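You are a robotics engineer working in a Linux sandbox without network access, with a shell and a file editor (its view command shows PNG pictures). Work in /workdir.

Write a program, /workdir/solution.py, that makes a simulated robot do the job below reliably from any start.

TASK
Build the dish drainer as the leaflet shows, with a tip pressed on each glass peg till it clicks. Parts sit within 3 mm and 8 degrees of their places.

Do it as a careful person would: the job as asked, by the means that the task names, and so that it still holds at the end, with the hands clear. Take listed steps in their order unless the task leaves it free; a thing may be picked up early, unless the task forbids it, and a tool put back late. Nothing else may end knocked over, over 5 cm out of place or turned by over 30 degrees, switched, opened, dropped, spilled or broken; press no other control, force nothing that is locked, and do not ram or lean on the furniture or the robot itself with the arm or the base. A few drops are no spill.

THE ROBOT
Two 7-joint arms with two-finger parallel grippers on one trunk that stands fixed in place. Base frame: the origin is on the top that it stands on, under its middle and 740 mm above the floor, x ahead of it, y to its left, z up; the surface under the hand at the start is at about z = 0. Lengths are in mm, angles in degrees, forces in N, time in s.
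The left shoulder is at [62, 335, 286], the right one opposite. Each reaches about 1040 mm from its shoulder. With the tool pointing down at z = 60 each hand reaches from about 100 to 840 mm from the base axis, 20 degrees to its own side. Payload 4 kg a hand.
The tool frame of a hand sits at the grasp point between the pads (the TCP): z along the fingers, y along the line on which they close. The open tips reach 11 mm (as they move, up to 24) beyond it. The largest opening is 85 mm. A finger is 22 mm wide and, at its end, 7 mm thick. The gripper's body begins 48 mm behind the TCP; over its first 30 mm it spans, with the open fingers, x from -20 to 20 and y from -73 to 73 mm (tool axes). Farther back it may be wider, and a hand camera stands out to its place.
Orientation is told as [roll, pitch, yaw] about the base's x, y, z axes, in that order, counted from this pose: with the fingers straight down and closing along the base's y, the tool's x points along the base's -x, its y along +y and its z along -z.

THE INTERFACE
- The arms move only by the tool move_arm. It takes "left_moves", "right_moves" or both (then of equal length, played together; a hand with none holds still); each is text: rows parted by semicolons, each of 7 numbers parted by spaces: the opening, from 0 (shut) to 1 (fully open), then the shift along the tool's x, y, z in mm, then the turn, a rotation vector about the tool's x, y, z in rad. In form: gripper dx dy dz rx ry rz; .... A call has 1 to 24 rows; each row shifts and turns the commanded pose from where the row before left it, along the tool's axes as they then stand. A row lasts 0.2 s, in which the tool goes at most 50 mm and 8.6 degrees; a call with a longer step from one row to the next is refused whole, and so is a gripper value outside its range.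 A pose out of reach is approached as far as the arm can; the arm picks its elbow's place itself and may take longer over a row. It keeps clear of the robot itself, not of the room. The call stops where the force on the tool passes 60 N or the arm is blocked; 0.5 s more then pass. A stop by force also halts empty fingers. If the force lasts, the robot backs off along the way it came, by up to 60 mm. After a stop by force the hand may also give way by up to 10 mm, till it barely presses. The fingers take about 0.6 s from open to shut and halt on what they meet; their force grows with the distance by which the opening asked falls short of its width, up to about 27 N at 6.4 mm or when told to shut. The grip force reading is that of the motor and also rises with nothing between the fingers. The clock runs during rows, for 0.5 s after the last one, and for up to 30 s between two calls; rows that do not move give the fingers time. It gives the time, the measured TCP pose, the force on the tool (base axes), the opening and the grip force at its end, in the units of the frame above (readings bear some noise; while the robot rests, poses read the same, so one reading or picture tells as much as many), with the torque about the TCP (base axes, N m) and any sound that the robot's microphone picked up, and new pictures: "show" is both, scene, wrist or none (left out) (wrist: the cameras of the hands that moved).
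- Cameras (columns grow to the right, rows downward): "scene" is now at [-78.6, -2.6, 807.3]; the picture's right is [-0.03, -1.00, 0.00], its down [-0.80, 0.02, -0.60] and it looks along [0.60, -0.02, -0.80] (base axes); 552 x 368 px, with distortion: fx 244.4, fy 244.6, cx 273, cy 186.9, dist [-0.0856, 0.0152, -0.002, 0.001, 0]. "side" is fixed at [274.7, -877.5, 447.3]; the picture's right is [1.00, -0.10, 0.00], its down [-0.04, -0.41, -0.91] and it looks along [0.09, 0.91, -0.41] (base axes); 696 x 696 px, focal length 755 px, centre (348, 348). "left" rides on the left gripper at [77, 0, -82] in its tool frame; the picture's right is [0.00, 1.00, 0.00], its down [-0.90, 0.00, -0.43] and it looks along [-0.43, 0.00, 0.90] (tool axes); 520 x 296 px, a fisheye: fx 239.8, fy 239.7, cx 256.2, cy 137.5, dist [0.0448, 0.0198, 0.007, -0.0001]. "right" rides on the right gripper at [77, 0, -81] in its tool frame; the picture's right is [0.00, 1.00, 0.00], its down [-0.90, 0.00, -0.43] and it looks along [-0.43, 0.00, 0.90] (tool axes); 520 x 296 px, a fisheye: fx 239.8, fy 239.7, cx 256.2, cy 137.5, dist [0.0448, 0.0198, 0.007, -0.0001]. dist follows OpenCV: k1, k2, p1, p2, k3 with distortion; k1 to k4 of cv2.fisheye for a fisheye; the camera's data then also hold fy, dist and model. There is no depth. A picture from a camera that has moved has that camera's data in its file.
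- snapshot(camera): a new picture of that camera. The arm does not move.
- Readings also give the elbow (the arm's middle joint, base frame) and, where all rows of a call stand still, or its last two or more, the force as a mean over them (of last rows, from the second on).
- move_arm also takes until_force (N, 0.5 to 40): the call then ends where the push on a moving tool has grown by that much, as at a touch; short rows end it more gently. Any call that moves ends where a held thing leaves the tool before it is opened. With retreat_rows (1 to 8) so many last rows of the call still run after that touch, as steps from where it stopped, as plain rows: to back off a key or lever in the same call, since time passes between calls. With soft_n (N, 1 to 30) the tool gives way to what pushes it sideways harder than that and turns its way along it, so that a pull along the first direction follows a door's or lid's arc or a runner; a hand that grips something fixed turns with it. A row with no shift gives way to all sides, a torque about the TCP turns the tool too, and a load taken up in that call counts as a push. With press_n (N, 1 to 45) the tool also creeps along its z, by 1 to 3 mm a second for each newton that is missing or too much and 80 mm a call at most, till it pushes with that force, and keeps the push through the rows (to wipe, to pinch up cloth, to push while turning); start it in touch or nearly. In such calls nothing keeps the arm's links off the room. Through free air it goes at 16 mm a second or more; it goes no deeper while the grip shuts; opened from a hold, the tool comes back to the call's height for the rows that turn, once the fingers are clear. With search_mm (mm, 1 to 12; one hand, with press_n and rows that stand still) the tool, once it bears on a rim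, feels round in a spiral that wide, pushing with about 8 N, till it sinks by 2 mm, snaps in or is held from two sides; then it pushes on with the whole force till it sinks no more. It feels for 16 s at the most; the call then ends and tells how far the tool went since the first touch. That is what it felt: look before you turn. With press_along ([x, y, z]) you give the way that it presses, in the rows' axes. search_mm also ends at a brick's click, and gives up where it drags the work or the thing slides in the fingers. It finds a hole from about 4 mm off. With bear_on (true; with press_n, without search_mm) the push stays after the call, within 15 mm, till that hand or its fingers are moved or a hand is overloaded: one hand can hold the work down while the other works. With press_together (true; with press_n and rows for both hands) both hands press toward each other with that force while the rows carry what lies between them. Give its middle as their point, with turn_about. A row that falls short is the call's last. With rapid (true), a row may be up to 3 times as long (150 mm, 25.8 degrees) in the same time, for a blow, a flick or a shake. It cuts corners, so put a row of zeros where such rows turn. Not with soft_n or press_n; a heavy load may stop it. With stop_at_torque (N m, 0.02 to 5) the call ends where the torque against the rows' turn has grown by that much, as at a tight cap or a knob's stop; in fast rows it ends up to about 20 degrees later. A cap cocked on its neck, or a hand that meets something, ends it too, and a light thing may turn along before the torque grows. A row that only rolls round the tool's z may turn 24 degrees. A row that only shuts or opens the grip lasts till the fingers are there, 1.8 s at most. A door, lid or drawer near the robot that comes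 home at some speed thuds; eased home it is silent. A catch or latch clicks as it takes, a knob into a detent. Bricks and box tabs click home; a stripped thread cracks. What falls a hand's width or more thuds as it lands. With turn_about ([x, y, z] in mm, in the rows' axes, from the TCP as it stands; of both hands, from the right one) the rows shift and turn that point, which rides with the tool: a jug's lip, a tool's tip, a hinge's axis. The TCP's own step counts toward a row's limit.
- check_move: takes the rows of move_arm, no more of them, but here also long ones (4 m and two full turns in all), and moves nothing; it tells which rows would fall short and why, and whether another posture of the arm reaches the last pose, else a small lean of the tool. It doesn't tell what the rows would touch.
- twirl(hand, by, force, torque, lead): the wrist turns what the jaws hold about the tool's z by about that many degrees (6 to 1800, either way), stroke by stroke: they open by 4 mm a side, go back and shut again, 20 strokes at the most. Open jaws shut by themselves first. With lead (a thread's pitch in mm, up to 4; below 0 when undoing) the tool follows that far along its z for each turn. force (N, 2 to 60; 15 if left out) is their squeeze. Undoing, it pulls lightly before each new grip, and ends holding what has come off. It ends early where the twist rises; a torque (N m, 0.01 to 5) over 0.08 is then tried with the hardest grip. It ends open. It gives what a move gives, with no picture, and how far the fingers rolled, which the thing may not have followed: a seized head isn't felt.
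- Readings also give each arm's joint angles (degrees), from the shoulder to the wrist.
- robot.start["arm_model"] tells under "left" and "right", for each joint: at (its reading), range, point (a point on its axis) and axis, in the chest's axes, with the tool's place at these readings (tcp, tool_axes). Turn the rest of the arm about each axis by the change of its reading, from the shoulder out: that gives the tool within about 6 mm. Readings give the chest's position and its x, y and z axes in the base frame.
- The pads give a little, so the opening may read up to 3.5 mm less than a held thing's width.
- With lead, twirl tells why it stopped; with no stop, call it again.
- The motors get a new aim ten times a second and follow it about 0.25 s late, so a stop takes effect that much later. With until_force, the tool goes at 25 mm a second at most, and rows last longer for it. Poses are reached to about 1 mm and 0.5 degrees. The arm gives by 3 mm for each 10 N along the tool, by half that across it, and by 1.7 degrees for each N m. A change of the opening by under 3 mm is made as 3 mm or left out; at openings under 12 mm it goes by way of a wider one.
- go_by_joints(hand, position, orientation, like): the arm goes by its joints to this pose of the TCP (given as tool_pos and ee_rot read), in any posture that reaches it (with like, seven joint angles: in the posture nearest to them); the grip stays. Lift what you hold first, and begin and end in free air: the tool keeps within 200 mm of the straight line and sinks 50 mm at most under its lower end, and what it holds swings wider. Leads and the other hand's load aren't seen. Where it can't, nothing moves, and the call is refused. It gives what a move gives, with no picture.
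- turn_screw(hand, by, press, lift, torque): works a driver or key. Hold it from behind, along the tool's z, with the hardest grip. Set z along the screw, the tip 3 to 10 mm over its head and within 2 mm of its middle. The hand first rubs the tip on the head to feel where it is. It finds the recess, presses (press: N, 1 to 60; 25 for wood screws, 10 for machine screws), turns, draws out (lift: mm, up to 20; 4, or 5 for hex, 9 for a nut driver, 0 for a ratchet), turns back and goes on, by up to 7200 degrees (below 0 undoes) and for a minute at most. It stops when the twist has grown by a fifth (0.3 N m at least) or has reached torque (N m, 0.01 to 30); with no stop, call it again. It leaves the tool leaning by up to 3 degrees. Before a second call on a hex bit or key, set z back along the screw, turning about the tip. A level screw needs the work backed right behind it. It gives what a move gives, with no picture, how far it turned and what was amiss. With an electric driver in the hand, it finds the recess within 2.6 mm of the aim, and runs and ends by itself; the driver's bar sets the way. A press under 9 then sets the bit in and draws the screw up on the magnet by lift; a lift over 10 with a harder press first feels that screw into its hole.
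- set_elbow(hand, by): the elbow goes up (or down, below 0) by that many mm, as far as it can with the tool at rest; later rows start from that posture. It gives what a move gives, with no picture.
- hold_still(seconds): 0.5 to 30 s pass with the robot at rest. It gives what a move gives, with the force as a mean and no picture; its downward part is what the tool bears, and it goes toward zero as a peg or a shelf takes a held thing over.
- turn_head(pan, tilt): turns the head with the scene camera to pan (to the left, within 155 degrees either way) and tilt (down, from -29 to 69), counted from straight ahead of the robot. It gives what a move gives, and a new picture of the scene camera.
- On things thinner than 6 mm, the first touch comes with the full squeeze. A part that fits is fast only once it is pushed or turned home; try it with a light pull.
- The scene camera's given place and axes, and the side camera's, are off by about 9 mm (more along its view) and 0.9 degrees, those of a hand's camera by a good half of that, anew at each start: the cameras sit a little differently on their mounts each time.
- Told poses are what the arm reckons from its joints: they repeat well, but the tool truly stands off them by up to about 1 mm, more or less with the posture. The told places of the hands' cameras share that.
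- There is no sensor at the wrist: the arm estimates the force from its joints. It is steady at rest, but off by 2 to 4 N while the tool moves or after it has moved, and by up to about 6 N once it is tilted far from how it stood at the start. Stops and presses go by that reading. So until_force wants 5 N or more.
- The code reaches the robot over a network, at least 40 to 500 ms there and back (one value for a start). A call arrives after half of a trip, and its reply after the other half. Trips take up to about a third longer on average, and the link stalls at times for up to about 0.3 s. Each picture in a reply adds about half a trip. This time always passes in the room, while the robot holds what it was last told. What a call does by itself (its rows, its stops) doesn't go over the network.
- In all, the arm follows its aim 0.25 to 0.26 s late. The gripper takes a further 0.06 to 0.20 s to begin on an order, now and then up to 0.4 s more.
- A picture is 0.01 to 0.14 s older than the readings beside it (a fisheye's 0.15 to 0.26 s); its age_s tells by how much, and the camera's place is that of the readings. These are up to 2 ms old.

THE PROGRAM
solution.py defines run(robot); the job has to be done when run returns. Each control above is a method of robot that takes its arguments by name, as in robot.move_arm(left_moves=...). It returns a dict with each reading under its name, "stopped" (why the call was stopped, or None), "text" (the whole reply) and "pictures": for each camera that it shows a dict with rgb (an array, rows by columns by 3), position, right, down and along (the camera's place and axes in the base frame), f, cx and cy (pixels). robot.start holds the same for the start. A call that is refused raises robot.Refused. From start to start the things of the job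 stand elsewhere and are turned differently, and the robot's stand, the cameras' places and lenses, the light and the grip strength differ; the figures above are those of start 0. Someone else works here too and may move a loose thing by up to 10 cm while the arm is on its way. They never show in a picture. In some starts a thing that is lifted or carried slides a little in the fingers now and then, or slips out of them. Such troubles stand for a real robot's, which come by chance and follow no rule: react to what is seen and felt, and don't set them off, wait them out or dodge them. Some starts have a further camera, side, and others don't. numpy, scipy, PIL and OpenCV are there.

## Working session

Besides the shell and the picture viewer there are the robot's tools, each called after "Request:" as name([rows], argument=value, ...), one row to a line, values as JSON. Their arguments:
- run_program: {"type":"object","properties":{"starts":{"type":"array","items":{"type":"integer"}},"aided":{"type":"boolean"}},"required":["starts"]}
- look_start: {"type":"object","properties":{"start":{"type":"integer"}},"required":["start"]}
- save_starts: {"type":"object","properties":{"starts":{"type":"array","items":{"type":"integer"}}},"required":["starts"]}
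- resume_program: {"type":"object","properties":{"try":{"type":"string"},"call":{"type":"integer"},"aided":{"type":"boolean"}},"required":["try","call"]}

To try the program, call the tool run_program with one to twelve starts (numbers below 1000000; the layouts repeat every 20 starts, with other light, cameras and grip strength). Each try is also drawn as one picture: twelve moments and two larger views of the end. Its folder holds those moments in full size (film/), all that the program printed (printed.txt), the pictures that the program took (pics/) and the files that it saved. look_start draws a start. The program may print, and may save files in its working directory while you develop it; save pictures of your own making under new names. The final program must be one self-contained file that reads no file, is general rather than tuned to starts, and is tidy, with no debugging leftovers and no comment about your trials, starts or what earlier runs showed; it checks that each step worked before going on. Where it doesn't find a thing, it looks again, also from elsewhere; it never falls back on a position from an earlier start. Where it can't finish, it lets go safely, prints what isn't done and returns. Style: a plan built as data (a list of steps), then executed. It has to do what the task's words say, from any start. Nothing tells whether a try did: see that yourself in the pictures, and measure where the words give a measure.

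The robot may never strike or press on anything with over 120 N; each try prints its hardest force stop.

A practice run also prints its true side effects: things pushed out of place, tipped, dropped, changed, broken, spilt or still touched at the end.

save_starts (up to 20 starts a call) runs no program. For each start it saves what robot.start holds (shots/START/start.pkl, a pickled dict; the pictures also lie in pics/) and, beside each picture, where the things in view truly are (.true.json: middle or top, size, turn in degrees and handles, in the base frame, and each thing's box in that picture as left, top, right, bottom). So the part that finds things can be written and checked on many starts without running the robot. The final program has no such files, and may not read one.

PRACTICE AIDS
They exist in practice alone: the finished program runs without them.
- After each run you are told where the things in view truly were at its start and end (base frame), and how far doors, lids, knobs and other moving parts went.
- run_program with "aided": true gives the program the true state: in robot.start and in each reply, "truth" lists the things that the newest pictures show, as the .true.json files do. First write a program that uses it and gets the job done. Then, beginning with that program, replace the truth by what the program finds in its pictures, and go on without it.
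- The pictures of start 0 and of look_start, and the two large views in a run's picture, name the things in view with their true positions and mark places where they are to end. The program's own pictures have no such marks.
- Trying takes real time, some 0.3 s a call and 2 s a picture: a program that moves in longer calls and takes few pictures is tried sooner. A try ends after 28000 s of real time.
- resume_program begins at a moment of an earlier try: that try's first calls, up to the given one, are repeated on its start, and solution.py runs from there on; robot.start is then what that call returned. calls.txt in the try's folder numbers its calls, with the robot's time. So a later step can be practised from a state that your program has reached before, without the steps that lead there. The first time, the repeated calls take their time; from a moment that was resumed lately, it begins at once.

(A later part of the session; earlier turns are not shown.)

```bash
cd /workdir; ls; cat mk.sh; wc -l src/*.py; cat src/z_dev.py; cat lg.sh
```

```text
ba.py
bak
crop.py
dev.py
exp
lg.sh
m1.pkl
m1.py
m2.py
m3.py
m4.py
meas.py
mk.sh
mont.py
orth.py
pg.py
pics
runs
shots
show.py
solution.py
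src
start0
t1.py
t10.py
t11.py
t12.py
t2.py
t3.py
t4.py
t5.py
t6.py
t7.py
t8.py
t9.py
top.log
tr.py
v
#!/bin/bash
# mk.sh [extra files]: builds solution.py with the development hooks
cd /workdir; for f in src/[a-y]_*.py; do cat $f; echo; echo; done > solution.py; cat src/z_dev.py "$@" >> solution.py; python3 -c "
import time;t=time.time();exec(compile(open('solution.py').read(),'s','exec'));print('ok',round(time.time()-t,2),[(k.name,len(k.grasps),len(k.hull),len(k.skin)) for k in KINDS])"
  211 src/a_geometry.py
  107 src/b_models.py
   81 src/b_parts.py
   15 src/b_plan.py
  192 src/c_vision.py
  220 src/d_arm.py
  395 src/e_scene.py
  176 src/f_paths.py
  145 src/g_looking.py
   73 src/h_choosing.py
  191 src/i_handling.py
   98 src/j_job.py
   89 src/z_dev.py
 1993 total


# ======== development hooks
import pickle as _pk, time as _tm, os as _os
np.set_printoptions(suppress=True, linewidth=200, precision=2)
cv2.setNumThreads(1)
_LOG = dict(slot=None, views=[], n=0, t0=_tm.time(), rig=None, scene=None)
def six(T): v=twist_of(T); return np.r_[v[:3],np.degrees(v[3:])].round(2)
def desc(p):
    T=p.T; return f"{p.kind.name.split()[-1]}{p.middle.round(1).tolist()} tilt{np.degrees(np.arccos(T[2,2].clip(-1,1))):.0f} yaw{np.degrees(np.arctan2(T[1,1],T[0,1]))-90:.0f} d{p.seen_from:.0f}"
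def say(*a):
    r=_LOG['rig']; print(f"[{r.reading['time']:.0f}s c{_LOG['n']} r{_tm.time()-_LOG['t0']:.0f} p{_tm.process_time():.0f}]",*a,file=open('log.txt','a'))
def _wrap(cls,name):
    def deco(f):
        old=getattr(cls,name)
        setattr(cls,name,lambda *a,**k: f(old,*a,**k))
    return deco
@_wrap(Rig,'__init__')
def _(old,s,robot): old(s,robot); _LOG['rig']=s; _pk.dump({k:v for k,v in robot.start.items() if k!='pictures'},open('start.pkl','wb'))
@_wrap(Scene,'__init__')
def _(old,s,rig): old(s,rig); _LOG['scene']=s
@_wrap(Rig,'call')
def _(old,s,c,**k):
    old(s,c,**k); _LOG['n']+=1
    with open('replies.txt','a') as f: f.write(f"--- {_LOG['n']} {c} { {a:(b if len(str(b))<60 else str(b)[:60]+'..') for a,b in k.items()} }\n{s.reading['text']}\n")
    r=s.reading; extra=[l for l in r['text'].split('\n') if l and not l.startswith(('left joints allow','right joints allow','left_','right_','time','chest','head pan','truth','picture'))]
    for arm in s.arms:
        sl=_LOG['slot']
        if sl and arm.load and c=='move_arm' and f'{arm.name}_moves' in k and 'show' not in k:
            P=arm.T@arm.load.T; G=_LOG['scene'].goal(sl); d=six(inverse(G)@sl.kind.nearest(P,G))
            say('    mv',len(k[f'{arm.name}_moves'].split(';')),{a:b for a,b in k.items() if 'moves' not in a},'foot',d.round(1),'F',np.round(arm.read('contact_force'),1),'w',arm.opening,*[e.split('; the commanded')[0].replace('the force on the tool changed by as much as was asked','F')[:170] for e in extra]); return
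    if r['stopped'] or any('sound' in e for e in extra): say('    !',c,*[e[:170] for e in extra])
def _pstate(p): return dict(kind=p.kind.name,chain=[(f.T.copy(),f.expected.copy(),f.spread.copy()) for f in p.chain],seen=p.seen_from,standing=p.standing,slot=p.slot.name if p.slot else None,home=p.home)
@_wrap(Arm,'look')
def _(old,s):
    v=old(s); sc=_LOG['scene']; r=s.rig.reading; i=len(_LOG['views']); v.number=i; _LOG['views'].append(1)
    _os.makedirs('views',exist_ok=True)
    _pk.dump(dict(cam=s.name,pic=r['pictures'].get(s.name),reading={k:x for k,x in r.items() if k!='pictures'},error={a.name:a.error for a in s.rig.arms},mount=s.mount.T.copy(),mount0=s.mount.expected,mounts={a.name:a.mount and a.mount.T.copy() for a in s.rig.arms},asked={a.name:a.asked for a in s.rig.arms},held=s.held_width,
        kit=sc.kit.T.copy(),parts=[_pstate(p) for p in sc.parts],load=_pstate(s.load) if s.load else None,grasp=tuple(s.job.grasp) if s.job else None,clutter=sc.clutter,call=_LOG['n']),open(f'views/{i}.pkl','wb'))
    return v
@_wrap(Scene,'update')
def _(old,s,view,*a,**k):
    before=list(s.parts); t=_tm.time(); r=old(s,view,*a,**k)
    gone=[p for p in before if p not in s.parts]; new=[p for p in s.parts if p not in before]
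    if gone or new: say(f"  view {getattr(view,'number','-')} ({_tm.time()-t:.1f}s)",*['-'+desc(p)+';' for p in gone],*['+'+desc(p)+';' for p in new])
    return r
@_wrap(Lookout,'fit_camera')
def _(old,s,arm,views,first):
    r=old(s,arm,views,first); say('camera',arm.name,r,six(inverse(arm.mount.expected)@arm.mount.T),'kit',six(s.scene.kit.T),'err',six(arm.error)); return r
@_wrap(Lookout,'search')
def _(old,s,*a,**k):
    r=old(s,*a,**k); say('search done; missing',[k.name for k in s.scene.missing()]); return r
@_wrap(Chooser,'job')
def _(old,s,part,goals,depth,*a,**k):
    t=_tm.time(); j=old(s,part,goals,depth,*a,**k)
    f=lambda T:f"tilt{np.degrees(np.arccos(-T[2,2].clip(-1,1))):.0f} cam{np.degrees(np.arctan2(T[1,0],T[0,0])):.0f}"
    say(f'job {_tm.time()-t:.1f}s',desc(part),j and f"{j.pick.arm.name} g{[g is j.grasp for g in part.kind.grasps].index(True)} cost{j.cost:.2f} pick {f(j.pick.path[1][0])} place {f(j.place.path[1][0])}"); return j
@_wrap(Handler,'take')
def _(old,s,job):
    old(s,job); a=job.pick.arm; say('  taken w',a.held_width,'load',six(job.grasp.T@a.load.T).round(1))
@_wrap(Handler,'align')
def _(old,s,arm,*a,**k):
    e0=arm.T; l0=arm.load.T; r=old(s,arm,*a,**k)
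    say('  align',len(_LOG['views'])-1,'load',six(arm.load.T@inverse(l0)).round(1),'tool',six(inverse(e0)@arm.T)[:3].round(1),f'ok {r:.2f}'); return r
@_wrap(Handler,'insert')
def _(old,s,job,slot):
    _LOG['slot']=slot
    try: return old(s,job,slot)
    finally: _LOG['slot']=None
@_wrap(Handler,'press_home')
def _(old,s,part): say('  PRESS_HOME'); return old(s,part)
@_wrap(Handler,'set_down')
def _(old,s,place): say('  SET_DOWN',place.path[1][0][:3,3].round()); return old(s,place)
@_wrap(Handler,'verify')
def _(old,s,part,view,*a,**k):
    sl=part.slot; G=s.scene.goal(sl); q=Part.in_slot(sl,part.T,3); q.chain[0].expected=part.chain[0].expected
    o=s.scene.confirm; res=[]
    def spy(p,v,*b):
        if p is part and not res: T=p.chain[0].T; res.append(f'{agreement(s.scene.refine(p,[v]),1.2):.2f} {six(inverse(G)@p.kind.nearest(p.T,G)).round(1)}'); p.chain[0].T=T
        return o(p,v,*b)
    s.scene.confirm=spy
    try: old(s,part,view,*a,**k)
    finally: del s.scene.confirm; say('  verify',sl.name,view.number,'home',part.home,*res)
@_wrap(Builder,'carry_out')
def _(old,s,slot): say('=====',slot.name); return old(s,slot)
_print=print
def print(*a,**k):
    if 'file' in k: return _print(*a,**k)
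    say('PRINT',*a); _print(*a,**k)
#!/bin/bash
# lg.sh run: compact log
sed -E "s/(left|right) joints allow a turn about the tool's z of: \[[^]]*\]//; s/ r[0-9]+ p[0-9]+\]/]/; s/  +/ /g; s/\[ /[/g; s/ \]/]/g; s/-0\.( |\])/0\1/g; s/until_force/uf/" runs/$1/log.txt | grep -v "'show': 'wrist'" | cut -c1-${2:-200}
```

```bash
cd /workdir; cat src/a_geometry.py src/b_models.py src/b_parts.py src/b_plan.py
```

```text
import itertools
from collections import namedtuple

import cv2
import numpy as np
from scipy.optimize import linprog
from scipy.spatial.transform import Rotation

# ---------------------------------------------------------------- poses (4 x 4, mm)

X, Y, Z = np.eye(3)


def unit(v):
    v = np.asarray(v, float)
    return v / (np.linalg.norm(v, axis=-1, keepdims=True) + 1e-12)


def pose(at=(0, 0, 0), axes=np.eye(3)):
    T = np.eye(4)
    T[:3, :3], T[:3, 3] = axes, at
    return T


def shift(x=0.0, y=0.0, z=0.0):
    return pose((x, y, z))


def turn(axis, degrees):
    return pose(axes=cv2.Rodrigues(np.asarray(axis, float) * np.radians(degrees))[0])


def inverse(T):
    return pose(-T[:3, :3].T @ T[:3, 3], T[:3, :3].T)


def carry(T, points):
    return np.asarray(points, float) @ T[:3, :3].T + T[:3, 3]


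def twist_of(T):
    """A pose as six numbers: its shift and its rotation vector."""
    return np.r_[T[:3, 3], Rotation.from_matrix(T[:3, :3]).as_rotvec()]


def from_twist(v):
    return pose(v[:3], cv2.Rodrigues(np.array(v[3:], float))[0])


def gap_between(A, B):
    """Distance in mm and angle in degrees between two poses."""
    v = twist_of(inverse(A) @ B)
    return np.linalg.norm(v[:3]), np.degrees(np.linalg.norm(v[3:]))


def axes_along(z, x=X):
    """Axes with this z, and with x as near to the given one as it can be."""
    z = unit(z)
    y = np.cross(z, x)
    y = unit(y if np.linalg.norm(y) > 1e-6 else np.cross(z, Y))
    return np.column_stack([np.cross(y, z), y, z])


# ---------------------------------------------------------------- solid models

BOX, ROD, BALL, DISC = range(4)
Solid = namedtuple("Solid", "kind centre axes half colour")


def box(xs, ys, zs, colour):
    span = np.array([xs, ys, zs], float)
    return Solid(BOX, span.mean(1), np.eye(3), abs(span[:, 1] - span[:, 0]) / 2, colour)


def rod(start, end, radius, colour):
    start, end = np.array(start, float), np.array(end, float)
    half = (radius, radius, np.linalg.norm(end - start) / 2)
    return Solid(ROD, (start + end) / 2, axes_along(end - start), half, colour)


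def post(x, y, zs, radius, colour):
    return rod((x, y, zs[0]), (x, y, zs[1]), radius, colour)


def ball(centre, half, colour):
    return Solid(BALL, centre, np.eye(3), half, colour)


def mouth(centre, normal, radius, colour):
    """The dark opening of a hole, as a disc just over its face."""
    return Solid(DISC, np.add(centre, 0.03 * unit(normal)), axes_along(normal), (radius, radius, 0.01), colour)


def fence(x, y, half_x, half_y, wall, zs, colour):
    """Four walls round a rectangle, given by its outer size."""
    return ([box((x - half_x, x + half_x), (y + s * (half_y - wall), y + s * half_y), zs, colour) for s in (-1, 1)]
            + [box((x + s * (half_x - wall), x + s * half_x), (y - half_y + wall, y + half_y - wall), zs, colour)
               for s in (-1, 1)])


class Model:
    """A set of convex solids that can be moved, joined, looked at and measured against."""

    def __init__(self, kind, centre, axes, half, colour):
        self.kind, self.centre, self.axes, self.half, self.colour = kind, centre, axes, half, colour

    @classmethod
    def of(cls, solids):
        return cls(*(np.array(column) for column in zip(*solids)))

    @classmethod
    def joined(cls, models):
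        return cls(*(np.concatenate(column) for column in zip(*(m.columns() for m in models))))

    def columns(self):
        return self.kind, self.centre, self.axes, self.half, self.colour

    def only(self, chosen):
        return Model(*(column[chosen] for column in self.columns()))

    def at(self, T):
        return Model(self.kind, carry(T, self.centre), T[:3, :3] @ self.axes, self.half, self.colour)

    def cast(self, eye, rays):
        """For each ray from the eye: distance to the first solid, its index (or -1) and its normal there."""
        to = self.centre - eye
        along = rays @ to.T
        reach = (self.half ** 2).sum(1)
        i, j = np.nonzero(((to ** 2).sum(1) - along ** 2 < reach) & (along > -np.sqrt(reach)))
        o = (np.einsum("nab,na->nb", self.axes, -to) / self.half)[j]
        d = np.einsum("nab,na->nb", self.axes[j], rays[i]) / self.half[j] + 1e-12
        kind = self.kind[j][:, None]
        curved = (kind == BALL) | ((kind != BOX) & (np.arange(3) < 2))
        near = np.where(curved, -np.inf, (-np.sign(d) - o) / d)
        far = np.where(curved, np.inf, (np.sign(d) - o) / d)
        a, b, c = (d * d * curved).sum(1) + 1e-18, (o * d * curved).sum(1), (o * o * curved).sum(1) - 1
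        root = np.sqrt(np.maximum(b * b - a * c, 0))
        enter = np.maximum(near.max(1), (-b - root) / a)
        hit = np.nonzero((enter < np.minimum(far.min(1), (-b + root) / a)) & (enter > 0))[0]
        hit = hit[np.argsort(-enter[hit])]
        spot = o[hit] + d[hit] * enter[hit, None]
        flat = near[hit] >= enter[hit, None]
        facing = np.where(flat.any(1, keepdims=True), flat, curved[hit]) * spot / self.half[j[hit]]
        distance, index, normal = np.full(len(rays), np.inf), np.full(len(rays), -1), np.zeros((len(rays), 3))
        distance[i[hit]], index[i[hit]] = enter[hit], j[hit]
        normal[i[hit]] = unit(np.einsum("nab,nb->na", self.axes[j[hit]], facing))
        return distance, index, normal

    def outline(self, eye, spacing):
        """Points and tangents along the solids' edges and, as the eye sees them, their silhouettes."""
        points, tangents = [], []
        for kind, centre, axes, half in zip(self.kind, self.centre, self.axes, self.half):
            step = spacing * np.linalg.norm(centre - eye)
            seen_from = axes.T @ (eye - centre) / half
            curves = []

            def line(middle, k):
                n = max(1, int(2 * half[k] / step))
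                curves.append((middle + np.outer((np.arange(n) + 0.5) * 2 / n - 1, np.eye(3)[k]),
                               np.tile(np.eye(3)[k], (n, 1))))

            def ring(middle, u, v):
                n = 4 * max(3, int(1.6 * half[0] / step))
                angle = (np.arange(n)[:, None] + 0.5) * 2 * np.pi / n
                curves.append((middle + np.cos(angle) * u + np.sin(angle) * v, np.cos(angle) * v - np.sin(angle) * u))

            if kind == BOX:
                for k, s, t in itertools.product(range(3), (-1, 1), (-1, 1)):
                    if s * seen_from[(k + 1) % 3] > 1 or t * seen_from[(k + 2) % 3] > 1:
                        line(np.roll([0.0, s, t], k), k)
            elif kind == BALL:
                far = max(np.linalg.norm(seen_from), 1.01)
                u, v, w = axes_along(seen_from).T
                ring(w / far, *(np.sqrt(1 - 1 / far ** 2) * np.array([u, v])))
            else:
                ring(Z, X, Y)
                far = np.linalg.norm(seen_from[:2])
                if kind == ROD:
                    ring(-Z, X, Y)
                    for s in (-1, 1) if far > 1 else ():
                        angle = np.arctan2(seen_from[1], seen_from[0]) + s * np.arccos(1 / far)
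                        line(np.array([np.cos(angle), np.sin(angle), 0]), 2)
            for p, t in curves:
                points.append(centre + (p * half) @ axes.T)
                tangents.append((t * half) @ axes.T)
        return np.vstack(points), unit(np.vstack(tangents))

    def clearance(self, points):
        """Distance of each point from the nearest solid, below zero inside."""
        q = abs(np.einsum("nab,pna->pnb", self.axes, points[:, None] - self.centre))
        round_ = self.kind != BOX
        q[:, round_, 0] = np.hypot(q[:, round_, 0], q[:, round_, 1])
        q[:, round_, 1] = -1e3
        q -= self.half
        return (np.linalg.norm(np.maximum(q, 0), axis=2) + np.minimum(q.max(2), 0)).min(1)


def ball_gap(balls, solids):
    """The least room between balls (x, y, z, radius) and a model."""
    low, high = balls[:, :3].min(0), balls[:, :3].max(0)
    size = np.einsum("nab,nb->na", abs(solids.axes), solids.half) + 110
    near = solids.only(((solids.centre + size > low) & (solids.centre - size < high)).all(1))
    return (near.clearance(balls[:, :3]) - balls[:, 3]).min() if len(near.kind) else 60.0


def balls_at(T, balls):
    return np.column_stack([carry(T, balls[:, :3]), balls[:, 3]])


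def as_solids(balls):
    return Model.of([ball(b[:3], (b[3],) * 3, UNKNOWN) for b in balls if b[3] > 8])
# ---------------------------------------------------------------- the kit, the room and the hands

CREAM, MAT, SLATE, WOOD = (222, 220, 208), (116, 119, 131), (72, 72, 78), (178, 140, 96)
TEAL, DEEP_TEAL, BAMBOO, STEEL = (42, 138, 134), (22, 78, 78), (205, 155, 80), (150, 145, 140)
HOLE, SHADE, BLACK, RED = (45, 38, 30), (95, 94, 86), (32, 31, 30), (170, 50, 45)
UNKNOWN = (np.nan,) * 3

# The kit's frame lies on the table under the tray's middle, x toward the leaflet.
MAT_TOP, TRAY_FLOOR, SOCKET_TOP, PIN_TOP, FENCE_TOP = 11.0, 21.0, 42.0, 35.0, 34.4
BOARD_X, BOARD_Y, TRAY_X, TRAY_Y = (-172, 116), (-416, 416), 108, 156
SOCKETS = [(78, 64 * k) for k in (2, 1, 0, -1, -2)]
RAIL_XS, RAIL_Y, PIN_SPAN = (20, -80), 42, 96
POT_XY = (-30, -112)
HOOP_HOLES = [31 * (k - 2.5) for k in range(6)]
PEG_STANDS = [(77.5, -200 - 47 * k) for k in range(5)]
HOOP_STANDS = [(29.5, 212 + 34 * k) for k in range(6)]
DIVIDER_STAND = (-27.5, -345)

TRAY = Model.of(
    [box((-TRAY_X, TRAY_X), (-TRAY_Y, TRAY_Y), (MAT_TOP, TRAY_FLOOR), CREAM)]
    + fence(0, 0, TRAY_X, TRAY_Y, 3.7, (TRAY_FLOOR, 28.3), CREAM)
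    + fence(*POT_XY, 48.85, 31.85, 3.2, (TRAY_FLOOR, FENCE_TOP), CREAM)
    + [post(x, y, (TRAY_FLOOR, SOCKET_TOP), 10.7, CREAM) for x, y in SOCKETS]
    + [mouth((x, y, SOCKET_TOP), Z, 6.1, SHADE) for x, y in SOCKETS]
    + [post(x, RAIL_Y + s * PIN_SPAN, (TRAY_FLOOR, PIN_TOP), 3.7, CREAM) for x in RAIL_XS for s in (-1, 1)])
BOARD = Model.of(
    [box(BOARD_X, BOARD_Y, (0, MAT_TOP - 1), WOOD),
     box(np.add(BOARD_X, (0.7, -0.7)), np.add(BOARD_Y, (0.7, -0.7)), (MAT_TOP - 1, MAT_TOP), MAT)]
    + [post(x, y, (MAT_TOP, 29), 12.6, SLATE) for x, y in PEG_STANDS]
    + [box((x - 9, x + 9), (194, 402), (MAT_TOP, 31), SLATE) for x in (-20.5, 79.5)]
    + [box(DIVIDER_STAND[0] + s * np.array([2.4, 12]), DIVIDER_STAND[1] + np.array([-25.6, 25.6]), (MAT_TOP, 31), SLATE)
       for s in (-1, 1)])
KIT = Model.joined([TRAY, BOARD])
TABLE_X, TABLE_Y = (-430, 360), (-720, 720)
TABLE = Model.of([box(TABLE_X, TABLE_Y, (-40, 0), WOOD)])
ROOM = Model.joined([
    Model.of([box((365, 600), (-1500, 1500), (-40, 1500), UNKNOWN),
              box((-1500, 600), (725, 900), (-40, 1500), UNKNOWN),
              box((-50, 600), (-1500, -740), (-40, 700), UNKNOWN),
              box((325, 400), (-218, 218), (0, 245), UNKNOWN), box((200, 330), (-218, 218), (0, 55), UNKNOWN)]),
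    Model.of([box((0, 318), (-218, 218), (-12, 0), UNKNOWN)]).at(shift(149) @ turn(Y, -54))])
TRUNK = Model.of([post(0, 0, (0, 85), 50, UNKNOWN), box((-90, 72), (-28, 28), (60, 114), UNKNOWN),
                  rod((0, 0, 100), (-130, 0, 700), 25, UNKNOWN), ball((-110, 0, 790), (70, 70, 70), UNKNOWN)])

FULL_OPENING = 85.0


def finger_end(opening):
    """How far the fingers reach beyond the TCP at this opening."""
    return 24.0 - 57.15 + np.sqrt(57.15 ** 2 - (opening / 2 - 5.3) ** 2)


def finger_model(opening):
    """The two pads as the hand's camera sees them."""
    end, y = finger_end(opening), opening / 2
    return Model.of([box((-10.8, 8.7), (s * y, s * (y + 7.6)), (end - 37, end), BLACK) for s in (-1, 1)])


def hand_mask(opening):
    """What else of the hand hides things from a camera."""
    end, y = finger_end(opening), opening / 2
    return Model.of([box((-21, 21), (-62, 62), (-140, -52), UNKNOWN)]
                    + [box((-8, 8), (s * (y + 7), s * (y + 16)), (end - 45, end - 7), UNKNOWN) for s in (-1, 1)]
                    + [box((-21, 21), (s * max(y - 6, 4), s * (y + 42)), (-60, end - 39), UNKNOWN) for s in (-1, 1)])


def hand_balls(opening):
    """The hand as rows of x, y, z, radius in the tool's frame: the fingers, and the rest."""
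    end, y = finger_end(opening), opening / 2
    finger = ([(x, y + 3.6, end - z, 3.6) for x in (-7.4, 0, 7.4) for z in (3.6, 10, 18, 26, 34)]
              + [(x, y + out, end, 0) for x in (-11, 11) for out in (0, 7.2)]
              + [(0, y + 7, end - 11, 5), (0, y + 8, end - 19, 6), (0, y + 9, end - 28, 6.5)])
    link = ([(x, y + 13, end - 47, 11) for x in (-7, 7)]
            + [(0, y + 22, end - 52, 12), (0, 21 + 0.6 * y, -58, 19), (0, 36 + 0.5 * y, -62, 16),
               (0, 49 + 0.12 * y, -66 - 0.5 * y, 14), (0, 30, -92, 20)])
    body = ([(0, 0, -68, 20), (0, 0, -105, 40), (0, 0, -140, 41), (0, 0, -180, 42), (0, 0, -220, 44), (0, 0, -260, 46),
             (88, 0, -94, 21), (60, 0, -108, 12), (-48, 0, -100, 19), (-48, 0, -124, 19)]
            + [(56, side, -164, 24) for side in (-28, 0, 28)])
    mirror = (1, -1, 1, 1)
    return np.vstack([finger, np.multiply(finger, mirror)]), np.vstack([link, np.multiply(link, mirror), body])


# ---------------------------------------------------------------- the parts, each upright with its foot at z = 0

def hoop_solids():
    solids = [rod((-31.5, 0, 92), (31.5, 0, 92), 6, TEAL)]
    for s in (-1, 1):
        bends = [(50 * s, 0, 0), (50 * s, 0, 80), (46.5 * s, 0, 88.5), (38 * s, 0, 92), (31.5 * s, 0, 92)]
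        solids += [rod(a, b, 2.3, STEEL) for a, b in zip(bends, bends[1:])]
    return solids


PEG_MODEL = Model.of([post(0, 0, (0, 88.4), 5.85, BAMBOO), post(0, 0, (88.4, 97.6), 3.9, BAMBOO)])
TIP_MODEL = Model.of([post(0, 0, (0, 15), 8.4, TEAL), ball((0, 0, 15), (8.39, 8.39, 5.3), TEAL),
                      mouth((0, 0, 0), -Z, 4.2, (8, 25, 25))])
RAIL_MODEL = Model.of([box((-12.1, 12.1), (-106, 106), (0, 22), BAMBOO)]
                      + [mouth((0, y, 22), Z, 2.45, HOLE) for y in HOOP_HOLES]
                      + [mouth((0, s * PIN_SPAN, z), n, 3.9, HOLE) for s in (-1, 1) for z, n in ((22, Z), (0, -Z))])
HOOP_MODEL = Model.of(hoop_solids())
POT_MODEL = Model.of(fence(0, 0, 44.7, 27.7, 2.5, (0, 78), TEAL)
                     + fence(0, 0, 42.2, 25.2, 0.05, (2.5, 77.8), DEEP_TEAL)
                     + [box((-42.2, 42.2), (-25.2, 25.2), (0, 1), TEAL),
                        box((-42.2, 42.2), (-25.2, 25.2), (1, 2.5), DEEP_TEAL)]
                     + [box((s * 2.65, s * 4.75), (t * 25.2, t * 21.1), (2.5, 76), TEAL)
                        for s in (-1, 1) for t in (-1, 1)])
DIVIDER_MODEL = Model.of([box((-5.85, 5.85), (-17.6, 17.6), (76, 94), CREAM),
                          box((-1.85, 1.85), (-24.2, 24.2), (0, 76), CREAM)])
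# ---------------------------------------------------------------- how each part can lie and be held

# T: the tool in the part's frame; play: degrees by which the part may stand askew about the tool's x.
Grasp = namedtuple("Grasp", "T width opening cost play")
STEEP = (0, 15, -15, 30, -30, 45, -45)
SLANTED = (45, -45, 55, -55)
CROSSWISE = (90, -90, 70, -70, 110, -110)
OVERTURNED = (135, -135)


def pinches(point, closing, width, spare, pasts, tilts=STEEP, sides=(0,), approach=-Z, cost=0.0, play=0.4):
    """Grasps with this point between the pads, the fingers' ends so far past it and their middle beside it."""
    grasps = []
    for tilt, past, side in itertools.product(tilts, pasts, sides):
        z = carry(turn(closing, tilt), approach)
        T = pose(point, np.column_stack([np.cross(closing, z), closing, z])) @ shift(side, 0, past - finger_end(width))
        price = cost + 0.02 * min(abs(tilt), 60) + 0.02 * abs(side) + 0.5 * (1 - (past + 1) / (max(pasts) + 1))
        grasps.append(Grasp(T, width, min(width + spare, FULL_OPENING), price, play))
    return grasps


def thinned(points, cell):
    return points[np.unique(np.round(points / cell), axis=0, return_index=True)[1]]


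def edge_points(model):
    return thinned(np.vstack([model.outline(1e4 * eye, 5e-4)[0] for eye in (*np.eye(3), *-np.eye(3))]), 1.5)


class Kind:
    """A sort of part. Its rests are the ways it can lie, the handiest first; it may be set down in the first few."""

    def __init__(self, name, count, model, colour, turns, rests, handy, grasps):
        self.name, self.count, self.model, self.colour = name, count, model, colour
        self.symmetries = [turn(Z, 360 * k / turns) for k in range(turns)]
        self.round = turns > 2
        self.hull, self.tinted = edge_points(model), edge_points(model.only((model.colour == colour).all(1)))
        self.middle = (self.hull.min(0) + self.hull.max(0)) / 2
        self.size = np.linalg.norm(np.ptp(self.hull, axis=0))
        self.skin = np.pad(thinned(self.hull, 14), ((0, 0), (0, 1)), constant_values=3)
        self.rests = [rest @ shift(*-self.middle) for rest in rests]
        self.handy = self.rests[:handy]
        self.grasps = [grasp for grasp in sorted(grasps, key=lambda grasp: grasp.cost)
                       if ball_gap(balls_at(grasp.T, hand_balls(grasp.width)[1]), model) > 0]

    def nearest(self, T, like):
        """Of the poses that look the same as this one, the nearest to another."""
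        if self.round:
            return pose(T[:3, 3], axes_along(T[:3, 2], like[:3, 0]))
        return min((T @ symmetry for symmetry in self.symmetries), key=lambda S: gap_between(S, like)[1])


UPRIGHT, UPSIDE_DOWN = np.eye(4), turn(Y, 180)

PEG = Kind("glass peg", 5, PEG_MODEL, BAMBOO, 12, [UPRIGHT, turn(Y, 90)], 2,
           pinches((0, 0, 70), Y, 11.7, 16, (28, 20, 12), tilts=(0, 15, -15, 30, -30))
           + pinches((0, 0, 65), Y, 11.7, 16, (3,), tilts=SLANTED, sides=(-8, 8))
           + pinches((0, 0, 50), Y, 11.7, 16, (3,), tilts=CROSSWISE[:2]))
TIP = Kind("peg tip", 5, TIP_MODEL, TEAL, 12, [UPRIGHT, turn(Y, 90), UPSIDE_DOWN], 3,
           pinches((0, 0, 8), Y, 16.8, 14, (5.5, 3, 1), tilts=(0, 15, -15, 30, -30))
           + pinches((0, 0, 8), Y, 16.8, 14, (4.5, 2.5), tilts=SLANTED, sides=(-6.5, 6.5))
           + pinches((0, 0, 7), Y, 16.8, 14, (4,), tilts=OVERTURNED, sides=(0, -4, 4))
           + pinches((0, 0, 8), Y, 16.8, 14, (4,), tilts=CROSSWISE + (180, 160, -160))
           + pinches((0, 0, 8), Y, 16.8, 6, (4.5,), tilts=(0,), cost=0.8)
           + pinches((0, 0, 8), Y, 16.8, 6, (4.5,), tilts=SLANTED, sides=(-6.5, 6.5), cost=0.8))
RAIL = Kind("bamboo rail", 2, RAIL_MODEL, BAMBOO, 2, [UPRIGHT, turn(X, 90), turn(Y, 90), UPSIDE_DOWN], 2,
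            [grasp for y in (-15, 15, 45, -45, 75, -75)
             for grasp in pinches((0, y, 12), X, 24.2, 10, (7, 3, 0), cost=0.01 * abs(y + 15))]
            + [grasp for closing, approach, width in ((X, Z, 24.2), (Z, X, 22), (-Z, X, 22)) for y in (-55, 55)
               for grasp in pinches((0, y, 11), closing, width, 14, (2,), SLANTED, approach=approach, cost=1)])
HOOP = Kind("plate hoop", 6, HOOP_MODEL, TEAL, 2, [UPRIGHT, turn(X, 90)], 0,
            pinches((0, 0, 92), Y, 12, 8, (8, 5), tilts=(0, 15, -15, 30, -30), play=2.5)
            + [grasp for x in (-50, 50) for grasp in
               pinches((x, 0, 68), X, 4.6, 14, (2,), tilts=SLANTED, sides=(-8.5, 8.5), cost=1)])
POT = Kind("cutlery pot", 1, POT_MODEL, TEAL, 2, [UPRIGHT, turn(X, 90), turn(Y, 90), UPSIDE_DOWN], 3,
           pinches((0, 0, 64), Y, 55.4, 16, (12, 5), tilts=STEEP + OVERTURNED)
           + [grasp for s in (-1, 1) for grasp in pinches((s * 43.45, 0, 70), X, 2.5, 16, (8, 4), cost=1.2)])
DIVIDER = Kind("pot divider", 1, DIVIDER_MODEL, CREAM, 2, [UPRIGHT, turn(Y, 90)], 0,
               pinches((0, 0, 86), X, 11.7, 14, (7, 4), tilts=(0, 15, -15, 30, -30))
               + pinches((0, 0, 86), Y, 35.2, 12, (3,), tilts=STEEP + SLANTED, sides=(0, -8, 8), cost=1))
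KINDS = [PEG, TIP, RAIL, HOOP, POT, DIVIDER]
# ---------------------------------------------------------------- the plan, in the leaflet's order

# place: the part's pose in the kit's frame; depth: how far it goes in; hosts: the steps whose parts take it.
Slot = namedtuple("Slot", "name kind place depth hosts clicks", defaults=((), False))

STANDS = {PEG: PEG_STANDS, HOOP: HOOP_STANDS, DIVIDER: [DIVIDER_STAND]}
PLAN = (
    [Slot(f"peg {k + 1}", PEG, shift(x, y, TRAY_FLOOR), 21) for k, (x, y) in enumerate(SOCKETS)]
    + [Slot(f"tip {k + 1}", TIP, shift(x, y, TRAY_FLOOR + 88.4), 9.2, (f"peg {k + 1}",), clicks=True)
       for k, (x, y) in enumerate(SOCKETS)]
    + [Slot(f"rail {k + 1}", RAIL, shift(x, RAIL_Y, TRAY_FLOOR), 14) for k, x in enumerate(RAIL_XS)]
    + [Slot(f"hoop {k + 1}", HOOP, shift(np.mean(RAIL_XS), RAIL_Y + y, 27), 16, ("rail 1", "rail 2"))
       for k, y in enumerate(HOOP_HOLES)]
    + [Slot("pot", POT, shift(*POT_XY, TRAY_FLOOR), 13.4),
       Slot("divider", DIVIDER, shift(*POT_XY, TRAY_FLOOR + 2.5), 73.5, ("pot",))])
```

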